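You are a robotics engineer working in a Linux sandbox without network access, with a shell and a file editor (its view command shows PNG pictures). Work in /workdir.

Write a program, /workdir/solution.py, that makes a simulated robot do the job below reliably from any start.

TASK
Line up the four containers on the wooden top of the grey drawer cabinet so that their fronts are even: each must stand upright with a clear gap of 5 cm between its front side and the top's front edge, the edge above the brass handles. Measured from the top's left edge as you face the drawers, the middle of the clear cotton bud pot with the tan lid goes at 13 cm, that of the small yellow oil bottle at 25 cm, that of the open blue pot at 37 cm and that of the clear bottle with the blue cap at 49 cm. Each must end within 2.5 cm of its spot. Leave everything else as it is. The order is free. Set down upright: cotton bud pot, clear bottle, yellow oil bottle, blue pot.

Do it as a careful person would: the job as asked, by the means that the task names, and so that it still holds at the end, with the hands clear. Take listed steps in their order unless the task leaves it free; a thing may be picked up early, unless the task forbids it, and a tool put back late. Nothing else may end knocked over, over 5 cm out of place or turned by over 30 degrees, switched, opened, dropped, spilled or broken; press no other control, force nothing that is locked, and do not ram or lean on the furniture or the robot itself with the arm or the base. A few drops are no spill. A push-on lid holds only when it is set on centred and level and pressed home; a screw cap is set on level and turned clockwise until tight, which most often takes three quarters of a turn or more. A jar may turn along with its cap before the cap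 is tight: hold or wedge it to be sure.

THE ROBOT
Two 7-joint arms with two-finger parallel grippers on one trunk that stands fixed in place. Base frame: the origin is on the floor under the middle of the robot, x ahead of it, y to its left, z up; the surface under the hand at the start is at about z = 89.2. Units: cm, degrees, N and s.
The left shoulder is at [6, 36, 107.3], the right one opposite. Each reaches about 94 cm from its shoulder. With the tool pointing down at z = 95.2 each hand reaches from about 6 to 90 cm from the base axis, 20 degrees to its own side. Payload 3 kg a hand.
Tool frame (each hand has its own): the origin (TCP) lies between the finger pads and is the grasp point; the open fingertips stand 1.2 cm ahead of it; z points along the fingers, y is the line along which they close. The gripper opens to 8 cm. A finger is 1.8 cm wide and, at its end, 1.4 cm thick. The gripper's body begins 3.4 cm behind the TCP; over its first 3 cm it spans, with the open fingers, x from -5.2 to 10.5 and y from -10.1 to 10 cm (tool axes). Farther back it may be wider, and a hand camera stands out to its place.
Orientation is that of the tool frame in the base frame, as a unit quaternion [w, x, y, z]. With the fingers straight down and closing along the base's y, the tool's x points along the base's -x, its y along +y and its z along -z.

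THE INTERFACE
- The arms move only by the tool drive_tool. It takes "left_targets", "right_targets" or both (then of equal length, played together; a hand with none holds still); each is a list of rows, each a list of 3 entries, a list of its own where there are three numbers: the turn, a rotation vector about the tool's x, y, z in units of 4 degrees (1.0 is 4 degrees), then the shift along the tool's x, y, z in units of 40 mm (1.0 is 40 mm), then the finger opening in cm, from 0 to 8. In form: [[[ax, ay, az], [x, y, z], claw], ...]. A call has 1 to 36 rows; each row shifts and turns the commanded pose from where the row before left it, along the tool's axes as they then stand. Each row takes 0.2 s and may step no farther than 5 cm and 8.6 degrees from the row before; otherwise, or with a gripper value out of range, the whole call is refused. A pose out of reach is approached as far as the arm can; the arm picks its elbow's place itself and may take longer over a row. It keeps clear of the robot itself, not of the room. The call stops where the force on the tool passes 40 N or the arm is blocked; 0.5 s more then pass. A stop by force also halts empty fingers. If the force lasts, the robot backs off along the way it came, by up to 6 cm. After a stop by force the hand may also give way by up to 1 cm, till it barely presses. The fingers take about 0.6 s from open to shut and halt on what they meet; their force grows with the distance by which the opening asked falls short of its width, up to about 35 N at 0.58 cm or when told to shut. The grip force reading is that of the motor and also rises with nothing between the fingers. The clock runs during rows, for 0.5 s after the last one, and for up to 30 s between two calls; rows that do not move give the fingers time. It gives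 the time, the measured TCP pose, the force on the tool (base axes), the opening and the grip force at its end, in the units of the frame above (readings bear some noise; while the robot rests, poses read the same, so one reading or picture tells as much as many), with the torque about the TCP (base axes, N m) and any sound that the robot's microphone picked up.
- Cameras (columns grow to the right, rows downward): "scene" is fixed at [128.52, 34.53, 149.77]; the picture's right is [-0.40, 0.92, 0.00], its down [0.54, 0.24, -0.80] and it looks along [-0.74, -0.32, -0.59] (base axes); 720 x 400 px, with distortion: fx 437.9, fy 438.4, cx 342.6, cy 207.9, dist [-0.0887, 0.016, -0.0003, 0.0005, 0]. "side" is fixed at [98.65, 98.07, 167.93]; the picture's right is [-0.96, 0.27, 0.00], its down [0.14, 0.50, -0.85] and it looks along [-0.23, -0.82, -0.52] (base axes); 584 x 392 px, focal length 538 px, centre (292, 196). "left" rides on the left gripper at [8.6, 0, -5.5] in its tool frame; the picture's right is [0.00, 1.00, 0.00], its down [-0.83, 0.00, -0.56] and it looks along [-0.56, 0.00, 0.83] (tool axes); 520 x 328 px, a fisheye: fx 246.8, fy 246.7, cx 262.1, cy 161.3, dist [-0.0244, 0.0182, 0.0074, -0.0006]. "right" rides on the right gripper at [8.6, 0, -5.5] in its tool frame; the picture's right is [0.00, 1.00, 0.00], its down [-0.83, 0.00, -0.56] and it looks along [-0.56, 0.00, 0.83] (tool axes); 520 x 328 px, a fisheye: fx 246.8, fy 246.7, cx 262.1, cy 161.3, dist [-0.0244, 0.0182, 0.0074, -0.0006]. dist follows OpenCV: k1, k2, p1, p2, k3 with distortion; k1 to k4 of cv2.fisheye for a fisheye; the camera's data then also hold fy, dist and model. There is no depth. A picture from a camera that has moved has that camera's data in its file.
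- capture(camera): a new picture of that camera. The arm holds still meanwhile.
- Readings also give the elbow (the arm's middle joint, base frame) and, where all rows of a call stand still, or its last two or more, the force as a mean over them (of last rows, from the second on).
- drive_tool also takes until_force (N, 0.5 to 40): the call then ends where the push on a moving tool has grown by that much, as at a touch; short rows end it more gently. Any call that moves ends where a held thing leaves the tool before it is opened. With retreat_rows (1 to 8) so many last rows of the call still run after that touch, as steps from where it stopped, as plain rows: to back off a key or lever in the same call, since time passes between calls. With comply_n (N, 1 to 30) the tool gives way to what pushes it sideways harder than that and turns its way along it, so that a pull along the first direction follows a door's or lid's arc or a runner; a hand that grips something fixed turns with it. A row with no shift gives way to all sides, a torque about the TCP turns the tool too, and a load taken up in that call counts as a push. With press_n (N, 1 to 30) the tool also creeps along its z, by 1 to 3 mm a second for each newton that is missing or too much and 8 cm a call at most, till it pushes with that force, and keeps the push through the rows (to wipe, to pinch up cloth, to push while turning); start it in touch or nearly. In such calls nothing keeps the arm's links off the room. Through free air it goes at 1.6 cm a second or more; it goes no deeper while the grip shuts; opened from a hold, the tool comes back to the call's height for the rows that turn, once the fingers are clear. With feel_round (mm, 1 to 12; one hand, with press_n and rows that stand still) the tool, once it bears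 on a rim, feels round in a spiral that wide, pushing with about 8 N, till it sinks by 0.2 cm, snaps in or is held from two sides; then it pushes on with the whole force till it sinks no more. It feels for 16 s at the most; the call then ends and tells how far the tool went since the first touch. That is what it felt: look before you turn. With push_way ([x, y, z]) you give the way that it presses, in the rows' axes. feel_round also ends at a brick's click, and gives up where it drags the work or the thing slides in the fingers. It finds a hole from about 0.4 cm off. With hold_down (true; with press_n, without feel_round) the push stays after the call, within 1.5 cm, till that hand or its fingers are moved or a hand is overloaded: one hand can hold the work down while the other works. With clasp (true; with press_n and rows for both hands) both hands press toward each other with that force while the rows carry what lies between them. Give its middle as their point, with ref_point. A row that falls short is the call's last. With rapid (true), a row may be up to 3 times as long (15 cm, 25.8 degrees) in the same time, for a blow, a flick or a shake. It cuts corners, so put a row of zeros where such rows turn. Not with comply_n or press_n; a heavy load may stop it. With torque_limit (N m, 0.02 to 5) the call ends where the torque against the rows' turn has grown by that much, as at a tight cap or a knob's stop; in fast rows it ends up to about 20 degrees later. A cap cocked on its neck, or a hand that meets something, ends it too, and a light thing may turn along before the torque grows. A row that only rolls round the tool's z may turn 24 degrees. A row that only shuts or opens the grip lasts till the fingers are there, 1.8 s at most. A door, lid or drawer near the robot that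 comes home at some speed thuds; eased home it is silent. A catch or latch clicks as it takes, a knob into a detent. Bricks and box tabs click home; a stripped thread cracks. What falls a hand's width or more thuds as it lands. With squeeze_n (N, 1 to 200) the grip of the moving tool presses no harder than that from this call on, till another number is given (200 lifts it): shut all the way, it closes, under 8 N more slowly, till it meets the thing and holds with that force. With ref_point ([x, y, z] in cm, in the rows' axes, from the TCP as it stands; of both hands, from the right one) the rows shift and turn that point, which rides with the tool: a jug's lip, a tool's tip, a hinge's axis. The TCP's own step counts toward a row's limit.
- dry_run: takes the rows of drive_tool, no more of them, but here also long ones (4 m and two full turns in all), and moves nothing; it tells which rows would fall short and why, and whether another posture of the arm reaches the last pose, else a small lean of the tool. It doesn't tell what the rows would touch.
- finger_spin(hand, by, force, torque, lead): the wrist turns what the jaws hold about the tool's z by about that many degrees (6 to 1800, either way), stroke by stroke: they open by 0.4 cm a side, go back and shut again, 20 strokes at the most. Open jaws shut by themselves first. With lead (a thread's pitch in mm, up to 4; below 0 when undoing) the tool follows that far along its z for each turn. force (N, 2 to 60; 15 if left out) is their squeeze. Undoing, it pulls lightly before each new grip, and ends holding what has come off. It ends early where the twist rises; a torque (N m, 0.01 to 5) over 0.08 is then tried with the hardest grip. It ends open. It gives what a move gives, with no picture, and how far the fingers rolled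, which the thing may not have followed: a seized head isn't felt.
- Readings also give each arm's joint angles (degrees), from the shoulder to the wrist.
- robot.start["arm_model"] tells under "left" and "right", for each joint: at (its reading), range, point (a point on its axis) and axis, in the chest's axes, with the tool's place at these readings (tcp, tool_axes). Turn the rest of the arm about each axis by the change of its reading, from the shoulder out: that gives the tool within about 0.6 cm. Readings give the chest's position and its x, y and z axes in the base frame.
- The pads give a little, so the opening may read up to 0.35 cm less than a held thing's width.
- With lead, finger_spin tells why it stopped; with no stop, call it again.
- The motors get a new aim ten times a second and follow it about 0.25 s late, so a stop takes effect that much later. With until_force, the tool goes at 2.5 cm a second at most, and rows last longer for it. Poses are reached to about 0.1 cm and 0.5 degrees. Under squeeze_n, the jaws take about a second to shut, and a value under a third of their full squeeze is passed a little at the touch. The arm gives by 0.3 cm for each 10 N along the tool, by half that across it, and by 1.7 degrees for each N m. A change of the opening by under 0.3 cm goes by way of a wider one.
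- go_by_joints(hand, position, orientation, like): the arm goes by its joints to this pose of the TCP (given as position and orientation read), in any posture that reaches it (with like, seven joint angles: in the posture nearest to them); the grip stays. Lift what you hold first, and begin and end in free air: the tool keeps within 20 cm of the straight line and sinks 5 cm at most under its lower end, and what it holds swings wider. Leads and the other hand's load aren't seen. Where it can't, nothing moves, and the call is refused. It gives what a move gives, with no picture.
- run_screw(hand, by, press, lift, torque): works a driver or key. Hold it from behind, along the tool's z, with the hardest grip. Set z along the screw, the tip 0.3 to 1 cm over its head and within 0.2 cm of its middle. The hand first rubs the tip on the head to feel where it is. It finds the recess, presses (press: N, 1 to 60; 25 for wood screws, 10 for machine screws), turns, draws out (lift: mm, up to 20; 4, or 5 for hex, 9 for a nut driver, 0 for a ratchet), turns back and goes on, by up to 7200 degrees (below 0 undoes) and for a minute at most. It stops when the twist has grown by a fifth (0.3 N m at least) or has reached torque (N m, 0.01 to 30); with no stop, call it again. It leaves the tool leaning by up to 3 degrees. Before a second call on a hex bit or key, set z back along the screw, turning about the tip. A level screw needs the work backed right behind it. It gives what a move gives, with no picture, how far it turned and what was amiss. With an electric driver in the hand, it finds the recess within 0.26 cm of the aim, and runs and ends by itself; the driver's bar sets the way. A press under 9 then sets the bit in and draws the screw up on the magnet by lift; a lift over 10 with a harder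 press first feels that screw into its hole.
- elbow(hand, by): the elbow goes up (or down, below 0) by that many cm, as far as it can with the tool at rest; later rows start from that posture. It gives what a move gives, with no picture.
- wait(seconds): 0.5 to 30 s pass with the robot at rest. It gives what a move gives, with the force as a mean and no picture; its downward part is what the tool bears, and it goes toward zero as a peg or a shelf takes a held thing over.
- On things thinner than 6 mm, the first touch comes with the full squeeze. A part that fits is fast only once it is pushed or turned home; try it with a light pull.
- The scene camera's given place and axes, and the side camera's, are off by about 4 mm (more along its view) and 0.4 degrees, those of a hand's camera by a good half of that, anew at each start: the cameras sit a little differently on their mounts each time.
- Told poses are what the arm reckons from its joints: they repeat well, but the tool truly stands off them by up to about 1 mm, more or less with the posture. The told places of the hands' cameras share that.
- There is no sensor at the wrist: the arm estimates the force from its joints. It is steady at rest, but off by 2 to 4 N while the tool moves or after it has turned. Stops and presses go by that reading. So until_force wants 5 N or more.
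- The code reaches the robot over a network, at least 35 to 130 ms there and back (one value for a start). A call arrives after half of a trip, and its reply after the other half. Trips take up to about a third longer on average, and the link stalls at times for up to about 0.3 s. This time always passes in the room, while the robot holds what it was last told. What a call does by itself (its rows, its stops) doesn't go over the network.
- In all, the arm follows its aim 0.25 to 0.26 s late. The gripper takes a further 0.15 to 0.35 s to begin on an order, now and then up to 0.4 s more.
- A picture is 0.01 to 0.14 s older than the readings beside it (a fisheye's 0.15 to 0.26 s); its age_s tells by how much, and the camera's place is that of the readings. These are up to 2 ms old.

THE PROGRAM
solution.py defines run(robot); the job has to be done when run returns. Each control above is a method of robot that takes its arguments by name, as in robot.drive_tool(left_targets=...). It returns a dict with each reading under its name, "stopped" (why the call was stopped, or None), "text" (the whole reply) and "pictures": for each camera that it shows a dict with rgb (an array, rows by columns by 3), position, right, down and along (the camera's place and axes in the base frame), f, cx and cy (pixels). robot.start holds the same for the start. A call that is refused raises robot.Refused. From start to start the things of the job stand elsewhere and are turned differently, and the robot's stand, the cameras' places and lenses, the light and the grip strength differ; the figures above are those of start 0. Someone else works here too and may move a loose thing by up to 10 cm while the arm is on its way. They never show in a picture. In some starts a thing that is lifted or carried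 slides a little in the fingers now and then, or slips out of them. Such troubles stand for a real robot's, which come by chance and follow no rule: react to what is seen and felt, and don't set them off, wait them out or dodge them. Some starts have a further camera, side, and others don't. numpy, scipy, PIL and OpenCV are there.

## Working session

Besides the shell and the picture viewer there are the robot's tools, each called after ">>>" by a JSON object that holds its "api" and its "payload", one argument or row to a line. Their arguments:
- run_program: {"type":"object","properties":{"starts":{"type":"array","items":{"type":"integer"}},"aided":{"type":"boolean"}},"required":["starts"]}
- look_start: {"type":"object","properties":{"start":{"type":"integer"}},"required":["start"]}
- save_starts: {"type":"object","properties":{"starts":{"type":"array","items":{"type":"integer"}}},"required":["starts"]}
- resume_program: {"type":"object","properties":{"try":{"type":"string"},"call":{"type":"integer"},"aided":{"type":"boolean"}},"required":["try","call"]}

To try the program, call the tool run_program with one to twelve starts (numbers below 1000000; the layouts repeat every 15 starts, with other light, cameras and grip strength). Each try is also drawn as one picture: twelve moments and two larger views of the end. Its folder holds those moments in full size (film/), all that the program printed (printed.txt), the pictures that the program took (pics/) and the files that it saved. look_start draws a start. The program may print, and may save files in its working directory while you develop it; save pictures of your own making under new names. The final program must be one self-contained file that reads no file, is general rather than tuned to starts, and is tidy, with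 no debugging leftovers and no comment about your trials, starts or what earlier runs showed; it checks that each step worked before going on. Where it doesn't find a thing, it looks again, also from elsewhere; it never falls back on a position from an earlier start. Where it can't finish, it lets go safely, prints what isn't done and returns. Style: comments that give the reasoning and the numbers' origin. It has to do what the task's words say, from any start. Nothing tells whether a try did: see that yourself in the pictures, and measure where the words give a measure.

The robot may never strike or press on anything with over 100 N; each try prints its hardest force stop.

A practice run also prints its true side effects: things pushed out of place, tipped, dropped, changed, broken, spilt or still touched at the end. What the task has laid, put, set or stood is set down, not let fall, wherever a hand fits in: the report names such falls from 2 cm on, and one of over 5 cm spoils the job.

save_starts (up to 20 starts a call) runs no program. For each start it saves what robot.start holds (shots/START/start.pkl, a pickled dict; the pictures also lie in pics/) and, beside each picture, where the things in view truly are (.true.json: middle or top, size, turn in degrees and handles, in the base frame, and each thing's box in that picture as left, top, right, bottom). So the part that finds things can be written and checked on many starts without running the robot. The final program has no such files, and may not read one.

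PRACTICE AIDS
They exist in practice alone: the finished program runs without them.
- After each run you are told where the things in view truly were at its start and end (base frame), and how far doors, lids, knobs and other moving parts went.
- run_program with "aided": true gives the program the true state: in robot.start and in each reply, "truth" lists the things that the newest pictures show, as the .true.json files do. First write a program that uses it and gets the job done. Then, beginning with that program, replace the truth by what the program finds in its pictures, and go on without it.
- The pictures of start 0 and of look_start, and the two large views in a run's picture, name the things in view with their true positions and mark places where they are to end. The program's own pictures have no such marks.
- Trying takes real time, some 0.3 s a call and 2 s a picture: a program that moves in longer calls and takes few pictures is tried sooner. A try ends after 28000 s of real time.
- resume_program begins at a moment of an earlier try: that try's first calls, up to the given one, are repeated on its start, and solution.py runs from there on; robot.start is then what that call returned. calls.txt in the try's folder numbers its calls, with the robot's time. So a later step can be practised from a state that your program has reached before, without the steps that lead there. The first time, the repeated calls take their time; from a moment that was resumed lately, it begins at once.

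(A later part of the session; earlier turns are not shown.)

```bash
cd /workdir && cat src/c_plan.py src/d_arms.py
```

```text
# ---------------------------------------------------------------- the shapes of hand and arm

# The lengths between the joints in the robot's arm model. The wrist's centre lies behind the TCP and beside the
# tool's axis, and the forearm's axis passes the elbow at an angle.
UPPER_ARM, FOREARM, FOREARM_KINK = 32.7, 39.3, 12.1
WRIST_BEHIND, WRIST_ASIDE = 20.7, 8.8
WRIST_REACH = UPPER_ARM + FOREARM - 0.6  # a fully stretched elbow locks
LEAST_BEND = -15.0  # the sixth joint ends at -33, and a sideways lean uses up some of that
ARM_RADIUS = 7.0    # wrist and forearm are 11 cm thick; the rest is for the arm's own choice of its elbow's place
# Boxes round the gripper's body, as (x, y, z) ranges in the tool frame.
HAND_BOXES = (((-2.2, 2.2), (-10.1, 10.1), (-5.0, -PALM)),  # the palm
              ((-3.0, 3.0), (-10.3, 10.3), (-11.0, -5.0)),  # its thicker back
              ((-5.2, 9.5), (-2.2, 2.2), (-10.0, -4.9)),    # the camera with its bracket
              ((9.5, 11.3), (-2.2, 2.2), (-10.0, -7.5)),    # the camera's rear end
              ((-5.0, 5.0), (-9.0, 9.0), (-29.0, -10.0)))   # the arm's last link

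LEAST_ROOM = 0.5  # about the error of a place seen from afar
EASY_ROOM = 4.0   # more room than this is no better
LIFT = 1.0        # containers go low and round each other: clear of the top, with nowhere to fall
HOVER = FINGERTIP + 1.3  # the TCP's height over a container for the last look at it
TILTS = (0.0, 10.0, 20.0, 28.0, 35.0, 42.0, 48.0, 55.0, 62.0)  # leaning takes the reach from 80 to 93 cm at most


def gap_to(item, across, height):
    """The distance to a standing container from points that far from its axis and that high."""
    return np.min([np.hypot(np.maximum(across - radius, 0), np.maximum(height - top, 0))
                   for radius, top in item.solids], axis=0)


class Grip:
    """One way to hold a container: at this tilt, with the pads' middles or, if shallow, with their ends."""

    def __init__(self, item, tilt, shallow):
        self.item, self.tilt = item, tilt
        sin, cos = np.sin(np.radians(tilt)), np.cos(np.radians(tilt))
        radius = item.grip_width / 2
        # How far the TCP stays short of the container's axis. Leaning pads reach 1.4 cm past the TCP, so even a full
        # grip can give up half of that, which keeps the palm off the rim. A round thing is squeezed out of the pads
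        # if they end much before its widest part: a quarter of the radius is safe, less 0.4 cm for errors.
        # A thin one swings in them unless the TCP is inside it.
        self.short = min(1.4 + radius / 4 - 0.4, 0.8 * radius) if shallow else 0.7 * sin
        self.cost = 0.02 * abs(tilt) + (tilt / 40.0) ** 4 + 10.0 * shallow  # upright and full grips come first

        boxes, jaw = list(HAND_BOXES), item.opening / 2
        for side in (-1, 1):
            boxes.append(((-1.0, 1.0), (side * jaw, side * (jaw + 1.5)), (-0.8, FINGERTIP)))
            boxes.append(((-1.1, 1.1), (side * jaw, side * (jaw + 2.7)), (-PALM, -0.8)))
        points = np.concatenate([grid(*[np.linspace(a, b, int(abs(b - a)) + 2) for a, b in box]).reshape(-1, 3)
                                 for box in boxes])
        points = tool_rotation(0.0, tilt).apply(points)
        points = points[np.argsort(points[:, 2])]
        hanging = -points[0, 2]

        # The palm stays 0.4 cm off the rim, and the camera, which hangs under a leaning hand, off the top.
        depth = min(item.grip_depth, (PALM - 0.4 - (item.solids[-1][0] - self.short) * sin) / cos)
        self.excess = max(hanging + LEAST_ROOM - (item.height - depth), 0.0)
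        self.height = item.height - depth + self.excess
        self.hover = item.height + HOVER - self.height
        self.travel_z = TOP_Z + BOTTLE.height + 3.0 + hanging  # all of the hand 3 cm over the tallest container

        # The hand comes from above, so only its lowest point over each place matters.
        _, lowest = np.unique(np.round(points[:, :2] / 0.6), axis=0, return_index=True)
        self.underside = points[lowest] + [-self.short, 0.0, self.height]

    def pose(self, xy, yaw, lift=0.0):
        return np.array([*(xy - self.short * heading(yaw)), TOP_Z + self.height + lift, yaw, self.tilt])

    def held_at(self, pose):
        """The (x, y, height) of a container that sits properly in a hand at this pose."""
        return np.array([*(pose[:2] + self.short * heading(pose[3])), pose[2] - TOP_Z - self.height])


@functools.lru_cache(maxsize=None)
def grips_for(item):
    """The usable grips, the best first. Shallow ones add a good cm of reach where leaning no longer does."""
    grips = [Grip(item, tilt, shallow) for tilt in TILTS for shallow in (False, True) if tilt > 40.0 or not shallow]
    # A grip that is too high by more than the pads' 1.4 cm misses the part that it is meant for.
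    return sorted((grip for grip in grips if grip.excess < 1.4), key=lambda grip: grip.cost)


# A hand that takes the fallen bottle leaning away from its nozzle, and then tilts by 90 degrees, holds it upright.
# The right angle is shared out so that neither the palm at first nor the camera at last meets the top.
RAISING, RAISED = Grip(FALLEN, -48.0, False), Grip(OIL, 42.0, False)


@functools.lru_cache(maxsize=None)
def room_table(grip, other):
    """The gap between the hand and another container, by how far (-30 to 30 cm) ahead and aside that one stands."""
    points = grip.underside[grip.underside[:, 2] <= max(other.height + EASY_ROOM, grip.underside[:, 2].min())]
    ahead, aside = np.mgrid[-30:31, -30:31]
    across = np.hypot(ahead[..., None] - points[:, 0], aside[..., None] - points[:, 1])
    return gap_to(other, across, points[:, 2]).min(-1)


def wrist_of(shoulder, tcp, fingers):
    """The wrist's centre; the arm turns it to the side of the tool's axis that faces the shoulder."""
    flange = tcp - WRIST_BEHIND * fingers
    back = shoulder - flange
    return flange + WRIST_ASIDE * unit(back - fingers * np.sum(back * fingers, -1, keepdims=True))


def arm_posture(shoulder, tcp, fingers):
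    """For an arm with its elbow up: its stretch, its wrist's downward bend and the middles of balls that cover it."""
    wrist = wrist_of(shoulder, tcp, fingers)
    stretch = distance(wrist, shoulder)
    outward = unit(wrist - shoulder)
    left = unit(np.cross(outward, fingers))
    rise = np.arccos(np.clip((FOREARM ** 2 + stretch ** 2 - UPPER_ARM ** 2) / (2 * FOREARM * stretch), -1, 1))
    rise += np.radians(FOREARM_KINK)
    up_the_arm = np.sin(rise)[..., None] * np.cross(outward, left) - np.cos(rise)[..., None] * outward
    bend = np.degrees(np.arcsin(outward[..., 2]) - rise - np.arcsin(fingers[..., 2]))

    # The arms are mirror images: each forearm swings out toward the other arm and joins its wrist from there.
    inward = -np.sign(shoulder[1]) * left
    balls = [wrist + aside * inward + back * up_the_arm for aside, back in ((0, 0), (9, 0), (7, 10), (3, 20))]
    # The straighter the wrist, the farther the arm may roll it round the tool's axis, to either side.
    flange = tcp - WRIST_BEHIND * fingers
    roll = np.radians(np.clip(40.0 - bend, 10.0, 50.0))[..., None]
    balls += [flange + np.cos(roll) * (ball - flange) + side * np.sin(roll) * np.cross(fingers, ball - flange)
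              for ball in balls[:2] for side in (-1, 1)]
    # The fingers must also be able to go straight up by the 4.5 cm that free them.
    return np.maximum(stretch, distance(wrist + [0.0, 0.0, 4.5], shoulder)), bend, np.array(balls)


# ---------------------------------------------------------------- planning

YAWS = np.arange(-130.0, 131.0, 5.0)
UNDONE = 1000.0  # the cost of leaving a container out, above that of any set of moves


@dataclass
class Move:
    hand: str
    grip: Grip
    last_grip: Grip   # the same, unless the move stands the container up
    path: np.ndarray  # the container's places, from where it stands to where it goes
    yaws: np.ndarray  # the hand's yaw at each
    cost: float

    @property
    def item(self):
        return self.grip.item

    def pick(self, xy, lift=0.0):
        return self.grip.pose(xy, self.yaws[0], lift)

    def carry_poses(self):
        yaws = self.yaws.copy()
        yaws[1:-1] = ndimage.gaussian_filter1d(yaws, 1.0, mode="nearest")[1:-1]  # rounds off the steps of YAWS
        return [self.grip.pose(xy, yaw, LIFT) for xy, yaw in zip(self.path, yaws)]


class Swing(Move):
    """A move of the fallen bottle. It goes over the other containers, where the hand has room to turn and tilt."""

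    def carry_poses(self):
        first, last = self.pick(self.path[0]), self.last_grip.pose(self.path[-1], self.yaws[-1], LIFT)
        return [np.array([*pose[:2], self.last_grip.travel_z, *pose[3:]]) for pose in (first, last)] + [last]


def tightness(room):
    return np.maximum(EASY_ROOM - room, 0.0) ** 2


def cheapest_yaws(costs):
    """For costs by path, place and yaw: each path's least total and its yaws, which change by one step at most."""
    count, steps, width = costs.shape
    total, turns = costs[:, 0], []
    for step in range(1, steps):
        turned = np.pad(total, ((0, 0), (1, 1)), constant_values=np.inf) + 0.08  # no turn without a gain
        options = np.stack([turned[:, :-2], total, turned[:, 2:]])
        turns.append(options.argmin(0) - 1)
        total = options.min(0) + costs[:, step]
    index = [total.argmin(1)]
    for turn in reversed(turns):
        index.append(np.clip(index[-1] + turn[np.arange(count), index[-1]], 0, width - 1))
    return total.min(1), YAWS[np.array(index[::-1]).T]


class Planner:
    """Chooses order, hand, grip and way. The hand is 20 cm wide and the spots are 12 cm apart, so all four matter.

    Costs only rank what is allowed; their unit is the cost of having 1 cm less than EASY_ROOM.
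    """

    def __init__(self, top, shoulders):
        self.top, self.shoulders = top, shoulders
        # Places to put something down for a while, well inside the top's edges.
        self.free = top.to_base(grid(np.arange(6.0, top.width - 5.0, 3.0),
                                     np.arange(7.0, top.free_depth - 9.0, 3.0)).reshape(-1, 2))
        self.setbacks = []      # the moves that were broken off
        self.nozzle_way = None  # the direction in which a fallen oil bottle points

    def distrust(self, hand, grip):
        """The cost of past setbacks. One with a grip and two with a hand may be chance; then others get a turn."""
        grips = [move.grip for move in self.setbacks if move.hand == hand and move.item is grip.item]
        return 5.0 * (max(grips.count(grip) - 1, 0) + max(len(grips) - 2, 0) ** 2)

    def pose_costs(self, hand, grip, xy, others, yaws=YAWS):
        """The cost of holding the container at these places, for each yaw; infinite where it can't be done."""
        ahead, aside = heading(yaws), heading(yaws + 90.0)
        shoulder, lean = self.shoulders[hand], np.radians(grip.tilt)
        xy = xy[..., None, :]
        fingers = np.column_stack([np.sin(lean) * ahead, np.full(len(yaws), -np.cos(lean))])
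        stretch, bend, balls = arm_posture(shoulder, at_height(xy - grip.short * ahead, grip.height), fingers)

        backward = np.column_stack([ahead @ self.top.axes[1], aside @ self.top.axes[1]])
        gaps = [self.top.free_depth - self.top.from_base(xy)[..., 1] - (backward @ grip.underside[:, :2].T).max(1)]
        for other, at in others.items():
            index = [np.sum((at - xy) * ahead, -1) + 30, np.sum((at - xy) * aside, -1) + 30]
            gaps.append(ndimage.map_coordinates(room_table(grip, other), index, order=1, mode="nearest"))
        over, height = balls[..., :2], balls[..., 2] - TOP_Z
        gaps.append(np.minimum(self.top.free_depth - self.top.from_base(over)[..., 1], height).min(0) - ARM_RADIUS)
        gaps += [gap_to(other, distance(over, at), height).min(0) - ARM_RADIUS for other, at in others.items()
                 if height.min() - ARM_RADIUS < other.height + EASY_ROOM]
        room = np.min(gaps, axis=0)

        # The last joint turns 119 degrees from the arm's direction at least; a leaning hand that turns far swings
        # the elbow down. The parked hand and the working arm each stand out by up to 13 cm.
        outward = xy - shoulder[:2]
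        twist = np.abs(wrapped(yaws - np.degrees(np.arctan2(outward[..., 1], outward[..., 0]))))
        allowed = ((room > LEAST_ROOM) & (stretch < WRIST_REACH) & (bend > LEAST_BEND)
                   & (twist <= (100.0 if grip.tilt <= 20.0 else 60.0))
                   & (distance(xy, PARKED[other_hand(hand)][:2]) > 27.0))
        sideways = np.sin(lean) * np.sin(np.radians(np.minimum(twist, 90.0)))
        strain = 0.2 * tightness(WRIST_REACH - stretch) + 0.5 * (twist / 90.0) ** 2 + 10.0 * sideways ** 2
        return np.where(allowed, tightness(room) + strain, np.inf)

    def fits(self, move, at, places):
        """Whether the planned grip is also allowed with the container at this place."""
        return np.isfinite(self.pose_costs(move.hand, move.grip, at, without(places, move.item), move.yaws[:1])).all()

    def paths(self, item, start, goal, others):
        """The straight and bowed ways that keep the container over the top and off the others, with their costs."""
        line = goal - start
        t = np.linspace(0.0, 1.0, 31)[:, None]
        # A bow stands out half as far as its handle: by a half, one or two containers' widths, early, midway or late.
        bows = [(0.5, 0.0)] + [(at, by) for at in (0.0, 0.5, 1.0) for by in (-8.0, 8.0, -16.0, 16.0, -26.0, 26.0)]
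        handles = np.array([start + at * line + by * unit(line)[::-1] * [-1, 1] for at, by in bows])
        paths = (1 - t) ** 2 * start + 2 * t * (1 - t) * handles[:, None] + t ** 2 * goal
        cost = 0.04 * distance(paths[:, 1:], paths[:, :-1]).sum(1)
        u, v = np.moveaxis(self.top.from_base(paths), -1, 0)
        gaps = [np.min([u, self.top.width - u, v], axis=0), self.top.free_depth - v]
        gaps += [distance(paths, at) - other.radius for other, at in others.items()]
        for gap in np.array(gaps) - item.radius:
            # A container that already stands too close may still move away.
            cost += np.where(gap.min(1) > min(LEAST_ROOM, gap[0, 0] - 0.05), tightness(gap.min(1)), np.inf)
        return paths[np.isfinite(cost)], cost[np.isfinite(cost)]

    def best_move(self, item, goal, places):
        """The cheapest move that takes the container to the goal in one grip, or None."""
        others = without(places, item)
        paths, path_costs = self.paths(item, places[item], goal, others)
        best, least = None, np.inf
        for grip in grips_for(item) if len(paths) else ():
            for hand in HANDS:
                fixed = path_costs + grip.cost + self.distrust(hand, grip)
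                if fixed.min() >= least:
                    continue
                if fixed.min() + self.pose_costs(hand, grip, paths[0, [0, -1]], others).min(1).sum() >= least:
                    continue
                costs = self.pose_costs(hand, grip, paths, others)
                costs[:, 1:-1] *= 0.1  # the whole way between weighs a little more than its two ends
                totals, yaws = cheapest_yaws(costs)
                k = np.argmin(totals + fixed)
                if totals[k] + fixed[k] < least:
                    least = totals[k] + fixed[k]
                    best = Move(hand, grip, grip, paths[k], yaws[k], least)
        return best

    def best_swing(self, places):
        """The move that stands the fallen bottle up or, failing that, lays it down so that a hand can; or None."""
        at, others, spot = places[FALLEN], without(places, FALLEN), self.top.spot(OIL)
        ends = np.array([spot, *self.free])
        for other, xy in others.items():
            ends = ends[distance(ends, xy) > other.radius + FALLEN.radius + 2.0]

        # An option is the first grip, its yaw counted from the nozzle, the last grip and the cost of what is then left.
        options = [(RAISING, 0.0, RAISED, np.sqrt(distance(ends, spot))[:, None])]
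        rolling_off = tightness(self.top.from_base(ends)[:, 1:] - 7.0)
        for flip in (0.0, 180.0):
            raising = np.min([self.pose_costs(hand, RAISING, ends, others, YAWS + flip) for hand in HANDS], axis=0)
            raising = ndimage.maximum_filter1d(raising, 5, axis=1)  # it may come to lie two steps of YAWS off
            options += [(grip, flip, grip, 50.0 + 3.0 * raising + rolling_off) for grip in grips_for(FALLEN)]

        best, least = None, np.inf
        for hand in HANDS:
            for grip, flip, last_grip, left in options:
                yaw = wrapped(np.array([self.nozzle_way + flip]))
                costs = (grip.cost + self.distrust(hand, grip) + self.pose_costs(hand, grip, at, others, yaw)
                         + self.pose_costs(hand, last_grip, ends, others) + left)
                end, k = np.unravel_index(np.argmin(costs), costs.shape)
                if costs[end, k] < least:
                    least = costs[end, k]
                    best = Swing(hand, grip, last_grip, np.array([at, ends[end]]), np.append(yaw, YAWS[k]), least)
        return best

    def moves_aside(self, item, places, keep_free=()):
        """Moves to up to six places, a container's width apart, where it is in nothing's way and easy to take again."""
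        others, free = without(places, item), self.free
        costs = np.array([self.pose_costs(hand, grip, np.array([places[item], *free]), others).min(1)
                          for hand in HANDS for grip in grips_for(item)])
        space = np.full(len(free), 16.0)  # enough for half of the hand and half of a neighbour
        for at in [*others.values(), *keep_free]:
            space = np.minimum(space, distance(free, at))
        rank = 0.2 * (costs[:, :1] + costs[:, 1:]).min(0) + 0.5 * costs[:, 1:].min(0) - space
        rank[distance(free, places[item]) < 4.0] = np.inf
        for _ in range(6):
            if np.isfinite(rank.min()):
                aside = free[np.argmin(rank)]
                rank[distance(free, aside) < 7.0] = np.inf
                move = self.best_move(item, aside, places)
                if move:
                    yield move

    def bring(self, item, places):
        """The cost of getting the container to its spot, if need be with a change of grip, and the first move."""
        spot = self.top.spot(item)
        move = self.best_swing(places) if item is FALLEN else self.best_move(item, spot, places)
        if move:
            return move.cost, move
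        # A change of grip helps only where each end, taken by itself, allows some grip.
        if item is not FALLEN and all(self.best_move(item, at, {**places, item: at}) for at in (places[item], spot)):
            for first in self.moves_aside(item, places):
                second = self.best_move(item, spot, {**places, item: first.path[-1]})
                if second:
                    return first.cost + second.cost + 10.0, first
        return np.inf, None

    def best_order(self, places, todo):
        """The cost of the best order for these containers, and its first move."""
        @functools.lru_cache(maxsize=None)
        def solve(left):
            now = {**places, **{item: self.top.spot(item) for item in todo if item not in left}}
            best = (UNDONE * len(left), None)
            for item in left:
                cost, move = self.bring(item, now)
                if move:
                    cost += solve(tuple(other for other in left if other is not item))[0]
                    if cost < best[0]:
                        best = (cost, move)
            return best

        return solve(tuple(todo))

    def next_move(self, places, todo, nozzle_way=None):
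        """The next move, or None. Where no order does it all, a container is first set out of the way."""
        self.nozzle_way = nozzle_way
        swing = FALLEN in todo and self.best_swing(places)
        if swing:  # at once, before the row closes in on it
            return swing
        cost, move = self.best_order(places, todo)
        if cost < UNDONE:
            return move
        cost -= UNDONE / 2  # an extra move has to gain a container
        for item in without(places, FALLEN):
            then = [other for other in places if other in todo or other is item]
            for first in self.moves_aside(item, places, [self.top.spot(other) for other in todo if other is not item]):
                total = first.cost + self.best_order({**places, item: first.path[-1]}, then)[0]
                if total < UNDONE:
                    return first
                if total < cost:
                    cost, move = total, first
        return move


# ---------------------------------------------------------------- moving the arms

MAX_ROWS, ROW_CM, ROW_DEGREES = 36, 4.0, 4.0  # drive_tool's limit and units
# The way per row of 0.2 s; drive_tool allows 5 cm and 8.6 degrees.
TRAVEL_STEP, NEAR_STEP, CARRY_STEP, TOUCH_STEP, TURN_STEP = 4.0, 2.0, 1.0, 0.4, 7.0
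# The force reading is off by up to 4 N in motion, and drifts most on the longer ways.
TOUCH_FORCE, BUMP_FORCE = 7.0, 10.0


class Arms:
    """Turns poses into drive_tool's rows, and keeps the latest readings."""

    def __init__(self, robot):
        self.robot, self.state = robot, robot.start
        chest, axes = np.array(robot.start["chest position"]), np.array(robot.start["chest axes"])
        self.shoulders = {hand: chest + robot.start["arm_model"][hand]["point"][0] @ axes for hand in HANDS}
        self.opening = dict.fromkeys(HANDS, FULL_OPENING)  # what every row asks of the fingers
        self.parked_joints = {}

    def frame(self, hand):
        w, x, y, z = self.state[f"{hand}_orientation"]
        return np.array(self.state[f"{hand}_position"]), Rotation.from_quat([x, y, z, w])

    def pose(self, hand):
        position, rotation = self.frame(hand)
        _, closing, fingers = rotation.as_matrix().T
        yaw = np.degrees(np.arctan2(-closing[0], closing[1]))
        return np.array([*position, yaw, np.degrees(np.arctan2(fingers[:2] @ heading(yaw), -fingers[2]))])

    def width(self, hand):
        return self.state[f"{hand}_width"]

    def within_reach(self, hand, pose):
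        """The pose, drawn level toward the shoulder by as much as it is out of reach."""
        pose = np.array(pose, float)
        shoulder = self.shoulders[hand]
        arm = wrist_of(shoulder, pose[:3], tool_rotation(*pose[3:]).apply([0, 0, 1])) - shoulder
        pose[:2] -= unit(arm[:2]) * max(0.0, np.hypot(*arm[:2]) - np.sqrt((WRIST_REACH + 0.1) ** 2 - arm[2] ** 2))
        return pose

    def spaced(self, hand, poses, step):
        """One pose a row along the way through the given ones, at half the pace in the first row and the last."""
        way = np.array([self.pose(hand), *poses])
        lengths = np.maximum(distance(way[1:, :3], way[:-1, :3]) / step,
                             distance(way[1:, 3:], way[:-1, 3:]) / min(TURN_STEP, 4.0 * step))
        marks = np.cumsum([0.0, *(lengths + 1e-6)])
        pace = np.array([0.5, *np.ones(int(marks[-1])), 0.5])
        return np.column_stack([np.interp(np.cumsum(pace) / pace.sum() * marks[-1], marks, column) for column in way.T])

    def rows(self, hand, poses):
        position, rotation = self.frame(hand)
        rows = []
        for pose in poses:
            turned = tool_rotation(*pose[3:])
            rows.append([((rotation.inv() * turned).as_rotvec(degrees=True) / ROW_DEGREES).tolist(),
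                         (rotation.inv().apply(pose[:3] - position) / ROW_CM).tolist(), self.opening[hand]])
            position, rotation = pose[:3], turned
        return rows

    def can_follow(self, hand, poses):
        return "fall short" not in self.robot.dry_run(**{f"{hand}_targets": self.rows(hand, poses)})["text"]

    def drive(self, hand, rows, **options):
        self.state = self.robot.drive_tool(**{f"{hand}_targets": rows}, **options)
        return not self.state["stopped"]

    def move(self, hand, poses, step, **options):
        """Go through the poses and tell whether the hand arrived: an arm can fall short without a stop."""
        rows = self.rows(hand, self.spaced(hand, poses, step))
        for first in range(0, len(rows), MAX_ROWS):
            if not self.drive(hand, rows[first:first + MAX_ROWS], **options):
                return False
        return self.is_at(hand, poses[-1])

    def is_at(self, hand, pose):
        """Allows six times the 0.1 cm and 0.5 degrees to which poses are reached."""
        now = self.pose(hand)
        return distance(now[:3], pose[:3]) < 0.6 and distance(now[3:], pose[3:]) < 3.0

    def rise(self, hand, z, step):
        pose = self.pose(hand)
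        return pose[2] > z - 0.2 or self.move(hand, [self.within_reach(hand, [*pose[:2], z, *pose[3:]])], step)

    def park(self, hand, by_way_of=()):
        self.opening[hand] = FULL_OPENING
        if self.is_at(hand, PARKED[hand]) or self.move(hand, [*by_way_of, PARKED[hand]], TRAVEL_STEP):
            self.unwind(hand)
        return self.is_at(hand, PARKED[hand])

    def unwind(self, hand):
        """Give a parked arm the posture back in which it first parked.

        A round trip of the tool is not one of the joints: left alone, the elbow wanders outward and the shoulder
        winds up toward its stop. Up to 15 degrees of that do no harm.
        """
        joints = self.state[f"{hand}_joint angles"]
        first = self.parked_joints.setdefault(hand, list(joints))
        if np.abs(np.subtract(joints, first)).max() > 15.0:
            with contextlib.suppress(self.robot.Refused):  # the dry run before each grip tells if the posture won't do
                self.state = self.robot.go_by_joints(hand=hand, position=self.state[f"{hand}_position"],
                                                     orientation=self.state[f"{hand}_orientation"], like=first)

    def fingers(self, hand, opening, **options):
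        """The first row lasts till the fingers are there; the others let the grip settle."""
        self.opening[hand] = opening
        self.drive(hand, [[[0, 0, 0], [0, 0, 0], opening]] * 3, **options)
```

```bash
cd /workdir && cat src/e_job.py
```

```text
# ---------------------------------------------------------------- looking

# Changes to the parking poses, for a second and a third look at the top from higher up and farther back.
OTHER_OUTLOOKS = ([-8.0, 0.0, 6.0, 20.0, 0.0], [-4.0, 0.0, 8.0, -25.0, -10.0])
# (hand, u, v, yaw from the direction of v) for steep looks between the containers, from four sides. They are taken
# 35 cm over the top, which clears the 30 cm of the parts cabinet.
LOOKOUTS = (("left", 20.0, 2.0, -5.0), ("right", 52.0, 20.0, 75.0),
            ("left", 2.0, 8.0, -40.0), ("right", 40.0, 14.0, 35.0))


class Eyes:
    """Takes the pictures and keeps what is known from them."""

    def __init__(self, robot, arms):
        self.robot, self.arms = robot, arms
        self.cameras = {hand: Camera(robot.start["pictures"][hand], *arms.frame(hand)) for hand in HANDS}
        self.top = None
        self.surveyed = {}      # each container's place in the latest survey
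        self.corrections = {}   # its place in a survey, with where a close look then showed it
        self.alarms = []        # places at which a stray container has been reported
        self.surprises = []     # the close views since the latest survey that did not bear it out
        self.nozzle_way = None  # the direction in which the oil bottle points if it has fallen

    def view(self, hand):
        return View(self.robot.capture(camera=hand)["pictures"][hand], self.cameras[hand], self.arms.width(hand))

    def find_top(self):
        """Calibrate the cameras and measure the top, if need be from other places. Gives it, or None."""
        taken = {hand: [View(self.robot.start["pictures"][hand], self.cameras[hand], self.arms.width(hand))]
                 for hand in HANDS}
        for change in (np.zeros(5), *OTHER_OUTLOOKS):
            for hand in HANDS:
                self.arms.move(hand, [PARKED[hand] + change], TRAVEL_STEP)
            for hand in HANDS:
                taken[hand].append(self.view(hand))
                self.cameras[hand].calibrate(taken[hand])  # against several backgrounds, so that none misleads
            self.top = find_top([taken[hand][-1] for hand in HANDS])
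            if self.top:
                break
        return self.top

    def survey(self):
        """With both hands parked: the places of the containers that are seen on the top."""
        views = [self.view(hand) for hand in HANDS]
        found = {item: locate(views, item, self.top) for item in CONTAINERS}
        for hand, u, v, turn in LOOKOUTS:
            doubtful = [item for item, (match, _) in found.items() if match < SURE_MATCH]
            if not doubtful:
                break
            pose = [*at_height(self.top.to_base([u, v]), 35.0), self.top.yaw + turn, 0.0]
            self.arms.move(hand, [self.arms.within_reach(hand, pose)], TRAVEL_STEP)
            views.append(self.view(hand))
            self.arms.park(hand)
            found.update({item: locate(views, item, self.top) for item in doubtful})
        self.surveyed = {item: at for item, (match, at) in found.items() if match > FAIR_MATCH}
        # From one side, a bottle that lies with its foot toward the camera looks like a standing one, but not from two.
        fallen = find_fallen(views + self.surprises, found[OIL][1]) if found[OIL][0] else None
        self.surprises = []
        if fallen is not None:
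            self.surveyed, self.nozzle_way = {**without(self.surveyed, OIL), FALLEN: fallen[:2]}, fallen[2]
        places = dict(self.surveyed)
        # A close look stays the better measure for as long as the container looks the same from afar.
        for item, (rough, exact) in self.corrections.items():
            if item in places and distance(rough, places[item]) < 0.5:
                places[item] = exact
        return places

    def close_look(self, view, item, near):
        """The exact place of a container that a close view shows near that place, and as surveyed, or None."""
        self.corrections.pop(item, None)  # this look supersedes an earlier one
        if item is FALLEN:
            at, match = fit_oil([view], near, fallen=True)
            seen = match > 0.6 and abs(wrapped(at[2] - self.nozzle_way)) < 20.0  # the jaws straighten that much
        else:
            at, match = fit_outline([view], item, [*near, 0.0], (2.0, 2.0, 0.2))  # 0.2 for the camera's own height
            # The wood's grain can give a fair match too, but not the colours.
            seen = match > SURE_MATCH or (match > FAIR_MATCH and presence(view, item, at[:2]) > 0.3)
            seen = seen and (item is not OIL or find_fallen([view], near) is None)
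        if seen and distance(at[:2], near) < 2.5:  # at the search's border it is no fit
            return at[:2]
        self.surprises.append(view)
        return None

    def correct(self, item, exact):
        self.corrections[item] = (self.surveyed[item], exact)

    def stray(self, views, places):
        """A container that these views clearly show away from its place, or None.

        One that is merely not seen may be behind the arm. No place is reported twice: a survey follows each report.
        """
        for item, believed in without(places, FALLEN).items():
            if max(presence(view, item, believed) for view in views) < 0.5:
                match, at = locate(views, item, self.top)
                if match > SURE_MATCH and distance(at, [believed, *self.alarms]).min() > 3.0:
                    self.alarms.append(at)
                    return item
        return None


# ---------------------------------------------------------------- the job

IN_PLACE = 1.2  # about half of the task's 2.5 cm; the rest is for the errors of measuring the top and the container
PATIENCE = 8    # the setbacks after which a container is given up


class Setback(Exception):
    """A step did not work; the message tells what was seen or felt."""


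def require(condition, otherwise):
    if not condition:
        raise Setback(otherwise)


class Job:
    def __init__(self, robot):
        self.arms = Arms(robot)
        self.eyes = Eyes(robot, self.arms)
        self.top = self.planner = None
        self.places = {}

    def gate(self, move, pose):
        """Where free travel ends on the way to this pose, and begins on the way back.

        It lies above all containers, so far back that a leaning hand's camera sees down to the top, and 14 cm
        from the parts cabinet, which is more than the hand stands out as it turns.
        """
        xy = pose[:2] - 18.0 * np.sin(np.radians(max(pose[4], 0.0))) * heading(pose[3])
        xy -= max(self.top.from_base(xy)[1] - (self.top.free_depth - 14.0), 0.0) * self.top.axes[1]
        return self.arms.within_reach(move.hand, [*xy, move.last_grip.travel_z, *pose[3:]])

    def carrying_way(self, move):
        return [self.arms.within_reach(move.hand, pose) for pose in move.carry_poses()]

    def look(self, move):
        """A view from the working hand, provided that neither camera shows another container to have been moved."""
        parked, working = self.eyes.view(other_hand(move.hand)), self.eyes.view(move.hand)
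        stray = self.eyes.stray([working, parked], without(self.places, move.item))
        if stray:
            raise Setback(f"the {stray.name} has moved")
        return working

    def sight(self, move):
        """The container's place as the working hand sees it now."""
        at = self.eyes.close_look(self.look(move), move.item, move.path[0])
        require(at is not None, "it is not where it was")
        return at

    def reach_round(self, move):
        """Bring the open fingers round the container, with a look at the gate and one from just above it."""
        arms, hand, grip, planned = self.arms, move.hand, move.grip, move.path[0]
        arms.opening[hand] = move.item.opening
        require(arms.move(hand, [self.gate(move, move.pick(planned))], TRAVEL_STEP), "the hand did not get to it")
        self.sight(move)

        lifts = (grip.travel_z - TOP_Z - grip.height, grip.hover)
        way = [arms.within_reach(hand, move.pick(planned, lift)) for lift in lifts]
        require(arms.can_follow(hand, way + self.carrying_way(move)), "the arm cannot follow the planned way")
        require(arms.move(hand, way, NEAR_STEP, until_force=BUMP_FORCE), "the hand was stopped above it")
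        at = self.sight(move)
        self.eyes.correct(move.item, at)
        off = distance(at, planned)  # 0.3 cm always fit into LEAST_ROOM; from 1 cm on, the way is planned anew
        plan_holds = off < 0.3 or (off < 1.0 and self.planner.fits(move, at, self.places))
        require(plan_holds, "it stands off the planned place")

        # The last correction sideways is made while the fingertips are still above the container.
        way = [arms.within_reach(hand, move.pick(at, lift)) for lift in (grip.hover - 0.7, 0.0)]
        require(arms.move(hand, way, TOUCH_STEP, until_force=TOUCH_FORCE), "the fingers did not get round it")

    def holds(self, move):
        """The pads give by up to 0.35 cm, and the containers' widths change by as much with the place of the grip."""
        return -0.7 < self.arms.width(move.hand) - move.item.grip_width < 0.35

    def take(self, move):
        arms, hand = self.arms, move.hand
        arms.fingers(hand, 0.0, squeeze_n=move.item.squeeze)
        require(self.holds(move), "the fingers did not shut on it")
        require(arms.rise(hand, arms.pose(hand)[2] + LIFT, TOUCH_STEP), "it did not come up")

    def swing(self, move):
        for pose in self.carrying_way(move):
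            require(self.holds(move), "it slid out of the fingers")
            require(self.arms.move(move.hand, [pose], NEAR_STEP), "the carry was stopped")

    def carry(self, move):
        """Carry in legs of under 9 cm, before each of which the hold is felt and seen."""
        arms, hand = self.arms, move.hand
        length = distance(move.path[1:], move.path[:-1]).sum()
        for leg in np.array_split(self.carrying_way(move)[1:], 1 + int(length / 9.0)):
            held = move.grip.held_at(arms.pose(hand))
            seen, _ = fit_outline([self.look(move)], move.item, [*held[:2], LIFT / 2], (0.5, 0.5, 0.8 * LIFT))
            # A small slide does no harm, but a container that drags along the top may tip.
            require(self.holds(move) and seen[2] > 0.4 * LIFT, "it slid in the fingers")
            require(arms.move(hand, leg, CARRY_STEP), "the carry was stopped")

    def let_go(self, move):
        """From any point of a move: set down what is held, open, go straight up and park."""
        arms, hand, grip = self.arms, move.hand, move.last_grip
        if arms.opening[hand] == 0.0:
            if arms.width(hand) > 1.0:
                # Aim 1 mm into the top; the touch ends it, early if the container has slid down.
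                down = arms.pose(hand)
                down[2] = min(down[2], TOP_Z + grip.height - 0.1)
                arms.move(hand, [down], TOUCH_STEP, until_force=TOUCH_FORCE)
            for _ in range(3):
                arms.fingers(hand, move.item.opening)
                if arms.width(hand) > move.item.opening - 0.3:
                    break
        arms.rise(hand, TOP_Z + grip.item.height + HOVER, CARRY_STEP)
        arms.rise(hand, grip.travel_z, NEAR_STEP)
        arms.park(hand, [self.gate(move, arms.pose(hand))])

    def look_round(self):
        require(all([self.arms.park(hand) for hand in HANDS]), "a hand did not get back to its parking place")
        self.places = self.eyes.survey()

    def undone(self):
        return [item for item in CONTAINERS
                if item not in self.places or distance(self.places[item], self.top.spot(item)) > IN_PLACE]

    def line_up(self):
        self.top = self.eyes.find_top()
        require(self.top, "the cabinet's wooden top was not found")
        self.planner = Planner(self.top, self.arms.shoulders)
        self.look_round()
        for _ in range(PATIENCE * len(CONTAINERS)):
            failed = [move.item for move in self.planner.setbacks]
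            todo = [item for item in (*self.undone(), FALLEN) if item in self.places and failed.count(item) < PATIENCE]
            move = self.planner.next_move(self.places, todo, self.eyes.nozzle_way)
            if move is None:
                break
            try:
                self.reach_round(move)
                self.take(move)
                if move.item is FALLEN:
                    self.swing(move)
                else:
                    self.carry(move)
            except Setback as setback:
                print(f"The {move.item.name}: {setback}. Looking again.")
                self.planner.setbacks.append(move)
            finally:
                self.let_go(move)
            self.look_round()  # this also checks the container just set down, and all before it

    def report(self):
        for item in self.undone():
            if item in self.places:
                off = distance(self.places[item], self.top.spot(item))
                print(f"Not done: the {item.name} was last seen {off:.1f} cm from its spot.")
            else:
                print(f"Not done: the {item.name} was not seen standing on the top.")
        if not self.undone():
            print("All four containers stand on their spots.")


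def run(robot):
    job = Job(robot)
    try:
        job.line_up()
    except (Setback, robot.Refused) as reason:
        print(f"Stopped: {reason}.")
    job.report()
```

```bash
cd /workdir && cat dev/logger.py dev/force_knock.py dev/slips.py; cat build.sh; for s in 4 5; do echo "=== $s"; grep -E "MOVE|KNOCK|PRINT|stopped|leant|truth yellow" runs/019_start$s/log.txt | cut -c1-220 | head -60; done
```

```text
import pickle,builtins,sys as _sys
SAVED=[]; np.set_printoptions(suppress=True)
def log(*a):
    with open('log.txt','a') as f: builtins.print(*a,file=f)
def print(*a):
    log('PRINT',*a); builtins.print(*a)
def _wrap(owner,name,show):
    get=(lambda:owner[name]) if isinstance(owner,dict) else (lambda:getattr(owner,name))
    f=get()
    def g(*a,**k):
        r=f(*a,**k); t=show(r,*a)
        if t: log(t)
        return r
    owner.__setitem__(name,g) if isinstance(owner,dict) else setattr(owner,name,g)
_wrap(Planner,'next_move',lambda m,*a:m and 'MOVE %s %s t%d s%.1f y%d>%d c%.1f %s>%s'%(m.item.name,m.hand,m.grip.tilt,m.grip.short,m.yaws[0],m.yaws[-1],m.cost,m.path[0].round(2),m.path[-1].round(2)))
_wrap(globals(),'locate',lambda r,v,item,top:'    locate %s n%d q%.2f %s'%(item.name,len(v),r[0],None if r[1] is None else r[1].round(2)))
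_wrap(globals(),'fit_outline',lambda r,v,item,at,reach:_sys._getframe(2).f_code.co_name!='locate' and '    fit %s %s -> %s f%.2f p%.2f'%(item.name,np.round(at,2),r[0].round(2),r[1],presence(v[0],item,r[0][:2])))
_wrap(globals(),'fit_oil',lambda r,v,near:'    oilfit n%d %s %.2f'%(len(v),r[0].round(2),r[1]))
_wrap(globals(),'find_top',lambda r,v:'TOP %s shifts %s'%(r,[x.camera.shift.round(2) for x in v]))
class Log:
    def __init__(s,r):
        s.r=r; s.start=r.start; s.Refused=r.Refused; s.T={}; s.upd(r.start); s.last=r.start
    def upd(s,r):
        for t in r.get('truth',[]):
            o=s.T.get(t['name'])
            if o and 'size' in t and (o['centre']!=t['centre'] or o['tilt']!=t['tilt']): log('        truth',t['name'],o['centre'],'->',t['centre'],'tilt',t['tilt'],'yaw',t['yaw'])
            s.T[t['name']]=t
    def __getattr__(s,n):
        def f(**k):
            try: r=getattr(s.r,n)(**k)
            except s.Refused as e: log('REFUSED',n,e); raise
            s.upd(r)
            if n=='drive_tool':
                s.last=r; h='left' if 'left_targets' in k else 'right'
                log('  t%.1f'%r['t'],h,len(k[h+'_targets']),{a:b for a,b in k.items() if 'targets' not in a} or '',r[h+'_position'],'w',r[h+'_width'],r[h+'_gripper_force'],'F',r[h+'_wrist_force'],'q',[round(x) for x in r[h+'_joint angles']],r['stopped'] or '',{a:b for a,b in r.items() if not a.startswith(('left','right','chest')) and a not in('t','text','stopped','pictures','truth')} or '')
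            if n=='go_by_joints':
                s.last=r; h=k['hand']; log('  t%.1f'%r['t'],h,'J','',r[h+'_position'],'w',r[h+'_width'],'F',r[h+'_wrist_force'],'q',[round(x) for x in r[h+'_joint angles']],r['stopped'] or '')
            if n=='dry_run': log('    dry',r['text'][:300])
            if n=='capture':
                c=k['camera']; p=dict(r['pictures'][c]); p['png']=cv2.imencode('.png',p.pop('rgb'))[1]
                fr=_sys._getframe(2); m=fr.f_locals.get('move')
                while m and c==m.hand and fr.f_code.co_name in('look','sight'): fr=fr.f_back
                SAVED.append(dict(cam=c,tag=(fr.f_code.co_name,m and m.item.name),pic=p,truth=dict(s.T),state={k:v for k,v in s.last.items() if k not in('pictures','truth')}))
                log('    pic',len(SAVED)-1,c,fr.f_code.co_name)
            return r
        return f
_run=run
def run(robot):
    try: _run(Log(robot))
    finally: pickle.dump(SAVED,open('saved.pkl','wb'))

_rng=np.random.default_rng(); _knocked=[0]; _early=_rng.random()<.4
def _knock(job,move,at,yaw):
    arms,hand=job.arms,move.hand; _knocked[0]=1; way=_rng.uniform(-180,180); d=heading(way); log('KNOCK',at.round(1),round(way))
    arms.rise(hand,TOP_Z+8.5,1.0); arms.fingers(hand,0.0,squeeze_n=10)
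    P=lambda k,h:np.array([*(at+k*d-0.8*np.sin(np.radians(move.grip.tilt))*heading(yaw)),TOP_Z+h,yaw,move.grip.tilt])
    arms.move(hand,[P(-2.6,8.5),P(-2.6,5.9)],1.0); arms.move(hand,[P(1.6,5.9)],1.0); arms.rise(hand,TOP_Z+9,1.0); arms.fingers(hand,5.0)
    raise Setback('knocked')
_take,_carry=Job.take,Job.carry
def _t(job,move):
    if move.item is OIL and not _knocked[0] and _early: _knock(job,move,move.path[0],move.yaws[0])
    _take(job,move)
def _c(job,move):
    _carry(job,move)
    if move.item is OIL and not _knocked[0]:
        job.arms.move(move.hand,[move.grip.pose(move.path[-1],move.yaws[-1])],.4); job.arms.fingers(move.hand,5.0); _knock(job,move,move.path[-1],move.yaws[-1])
Job.take,Job.carry=_t,_c
import re,glob,sys,numpy as np
NM={'cotton bud pot':'cotton bud pot','yellow oil bottle':'yellow oil bottle','blue pot':'blue tool pot','clear bottle':'cleaning alcohol bottle'}
n=0
for d in sorted(sum((glob.glob('/workdir/runs/%s_*'%a) for a in sys.argv[1:]),[])):
    for b in open(d+'/log.txt').read().split('\nMOVE ')[1:]:
        m=re.match(r'(.*) (left|right) t(\d+) ?s?([\d.]*)',b)
        if 'squeeze_n' not in b: continue
        n+=1; b=b[b.index('squeeze_n'):]
        T=re.findall(r'truth %s .* -> (\[.*\]) tilt (\d+)'%NM[m[1]],b); z=[eval(t[0])[2] for t in T]; tl=[int(t[1]) for t in T]
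        P=re.findall(r'PRINT The .*?: (.*?)\.',b)
        if P or max(tl+[0])>1: print(d[-11:],m[1][:3],'t'+m[3],'s'+m[4],'z',z,'tilt',max(tl+[0]),'w',re.findall(r' w ([\d.]+) ',b)[:4],P)
print(n,'carries')
#!/bin/sh
cd /workdir; cat src/*.py > solution.py; [ "$1" = log ] && cat dev/logger.py >> solution.py; python3 -c "import ast;exec(open('solution.py').read())" && wc -l solution.py
=== 4
MOVE clear bottle right t0 s0.0 y35>35 c0.3 [57.15 -0.65]>[51.   -5.93]
MOVE yellow oil bottle left t0 s0.0 y-10>-10 c0.6 [73.88  5.8 ]>[66.41 12.61]
KNOCK [73.9  5.8] 14
        truth yellow oil bottle [73.7, 6.0, 92.2] -> [76.8, 6.4, 92.2] tilt 0 yaw -147.0
PRINT The yellow oil bottle: knocked. Looking again.
MOVE yellow oil bottle left t10 s0.1 y0>-5 c1.0 [77.07  6.24]>[66.41 12.61]
        truth yellow oil bottle [76.8, 6.4, 92.2] -> [76.8, 6.4, 93.2] tilt 0 yaw -147.0
        truth yellow oil bottle [76.8, 6.4, 93.2] -> [71.8, 9.4, 93.2] tilt 0 yaw -152.0
        truth yellow oil bottle [71.8, 9.4, 93.2] -> [66.5, 12.6, 93.3] tilt 0 yaw -152.0
        truth yellow oil bottle [66.5, 12.6, 93.3] -> [66.6, 12.6, 92.2] tilt 0 yaw -152.0
MOVE cotton bud pot left t20 s0.2 y-15>-15 c1.1 [86.43 15.59]>[76.69 19.3 ]
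PRINT The cotton bud pot: it slid in the fingers. Looking again.
  t126.4 left 4 {'until_force': 7.0} [81.29, 17.51, 98.62] w 7.3 11.4 F [0.4, 1.2, 0.2] q [15, 36, -1, 86, 2, 38, -2] stopped in row 3 (left hand): the force on the tool changed by as much as was asked; the commanded pos
MOVE cotton bud pot left t10 s0.1 y-15>-15 c0.4 [82.2  17.35]>[76.69 19.3 ]
MOVE blue pot left t10 s0.1 y-45>-95 c3.2 [ 70.43 -11.11]>[59.55  2.49]
PRINT All four containers stand on their spots.
=== 5
MOVE yellow oil bottle left t28 s0.3 y-20>-20 c1.2 [66.87  7.84]>[62.7  15.76]
        truth yellow oil bottle [67.0, 8.1, 92.2] -> [67.0, 8.1, 93.2] tilt 0 yaw 86.0
        truth yellow oil bottle [67.0, 8.1, 93.2] -> [63.1, 15.7, 92.2] tilt 0 yaw 75.0
        truth yellow oil bottle [63.1, 15.7, 92.2] -> [63.2, 15.6, 92.2] tilt 0 yaw 78.0
KNOCK [62.7 15.8] 92
        truth yellow oil bottle [63.2, 15.6, 92.2] -> [63.2, 19.1, 92.2] tilt 0 yaw 75.0
        truth yellow oil bottle [63.2, 19.1, 92.2] -> [63.3, 19.2, 92.2] tilt 0 yaw 75.0
PRINT The yellow oil bottle: knocked. Looking again.
MOVE yellow oil bottle left t0 s0.0 y-20>-20 c1.2 [63.12 19.03]>[62.7  15.76]
        truth yellow oil bottle [63.3, 19.2, 92.2] -> [63.2, 19.1, 92.2] tilt 0 yaw 75.0
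        truth yellow oil bottle [63.2, 19.1, 92.2] -> [63.2, 19.2, 93.1] tilt 0 yaw 75.0
        truth yellow oil bottle [63.2, 19.2, 93.1] -> [62.6, 15.7, 93.1] tilt 0 yaw 75.0
        truth yellow oil bottle [62.6, 15.7, 93.1] -> [62.7, 15.8, 92.2] tilt 0 yaw 75.0
MOVE blue pot right t10 s0.1 y40>15 c5.0 [69.21 -6.58]>[55.9   5.59]
  t117.1 right 4 {'until_force': 7.0} [55.85, 5.58, 96.58] w 6.99 7.9 F [0.5, -0.5, -0.5] q [43, 20, -3, 111, -5, 41, 29] stopped in row 3 (right hand): the force on the tool changed by as much as was asked; the commande
MOVE cotton bud pot left t10 s0.1 y-20>-20 c1.1 [76.08  0.28]>[72.94 22.49]
PRINT The cotton bud pot: it slid in the fingers. Looking again.
  t145.3 left 5 {'until_force': 7.0} [74.86, 7.74, 98.72] w 7.29 9.3 F [-0.3, 0.9, 0.7] q [11, 35, 15, 84, -11, 52, 8] stopped in row 4 (left hand): the force on the tool changed by as much as was asked; the commanded po
MOVE cotton bud pot left t0 s0.0 y-15>-15 c0.6 [75.07  7.39]>[72.94 22.49]
MOVE clear bottle right t0 s0.0 y35>35 c0.4 [ 49.23 -11.47]>[47.4  -2.87]
PRINT All four containers stand on their spots.
```

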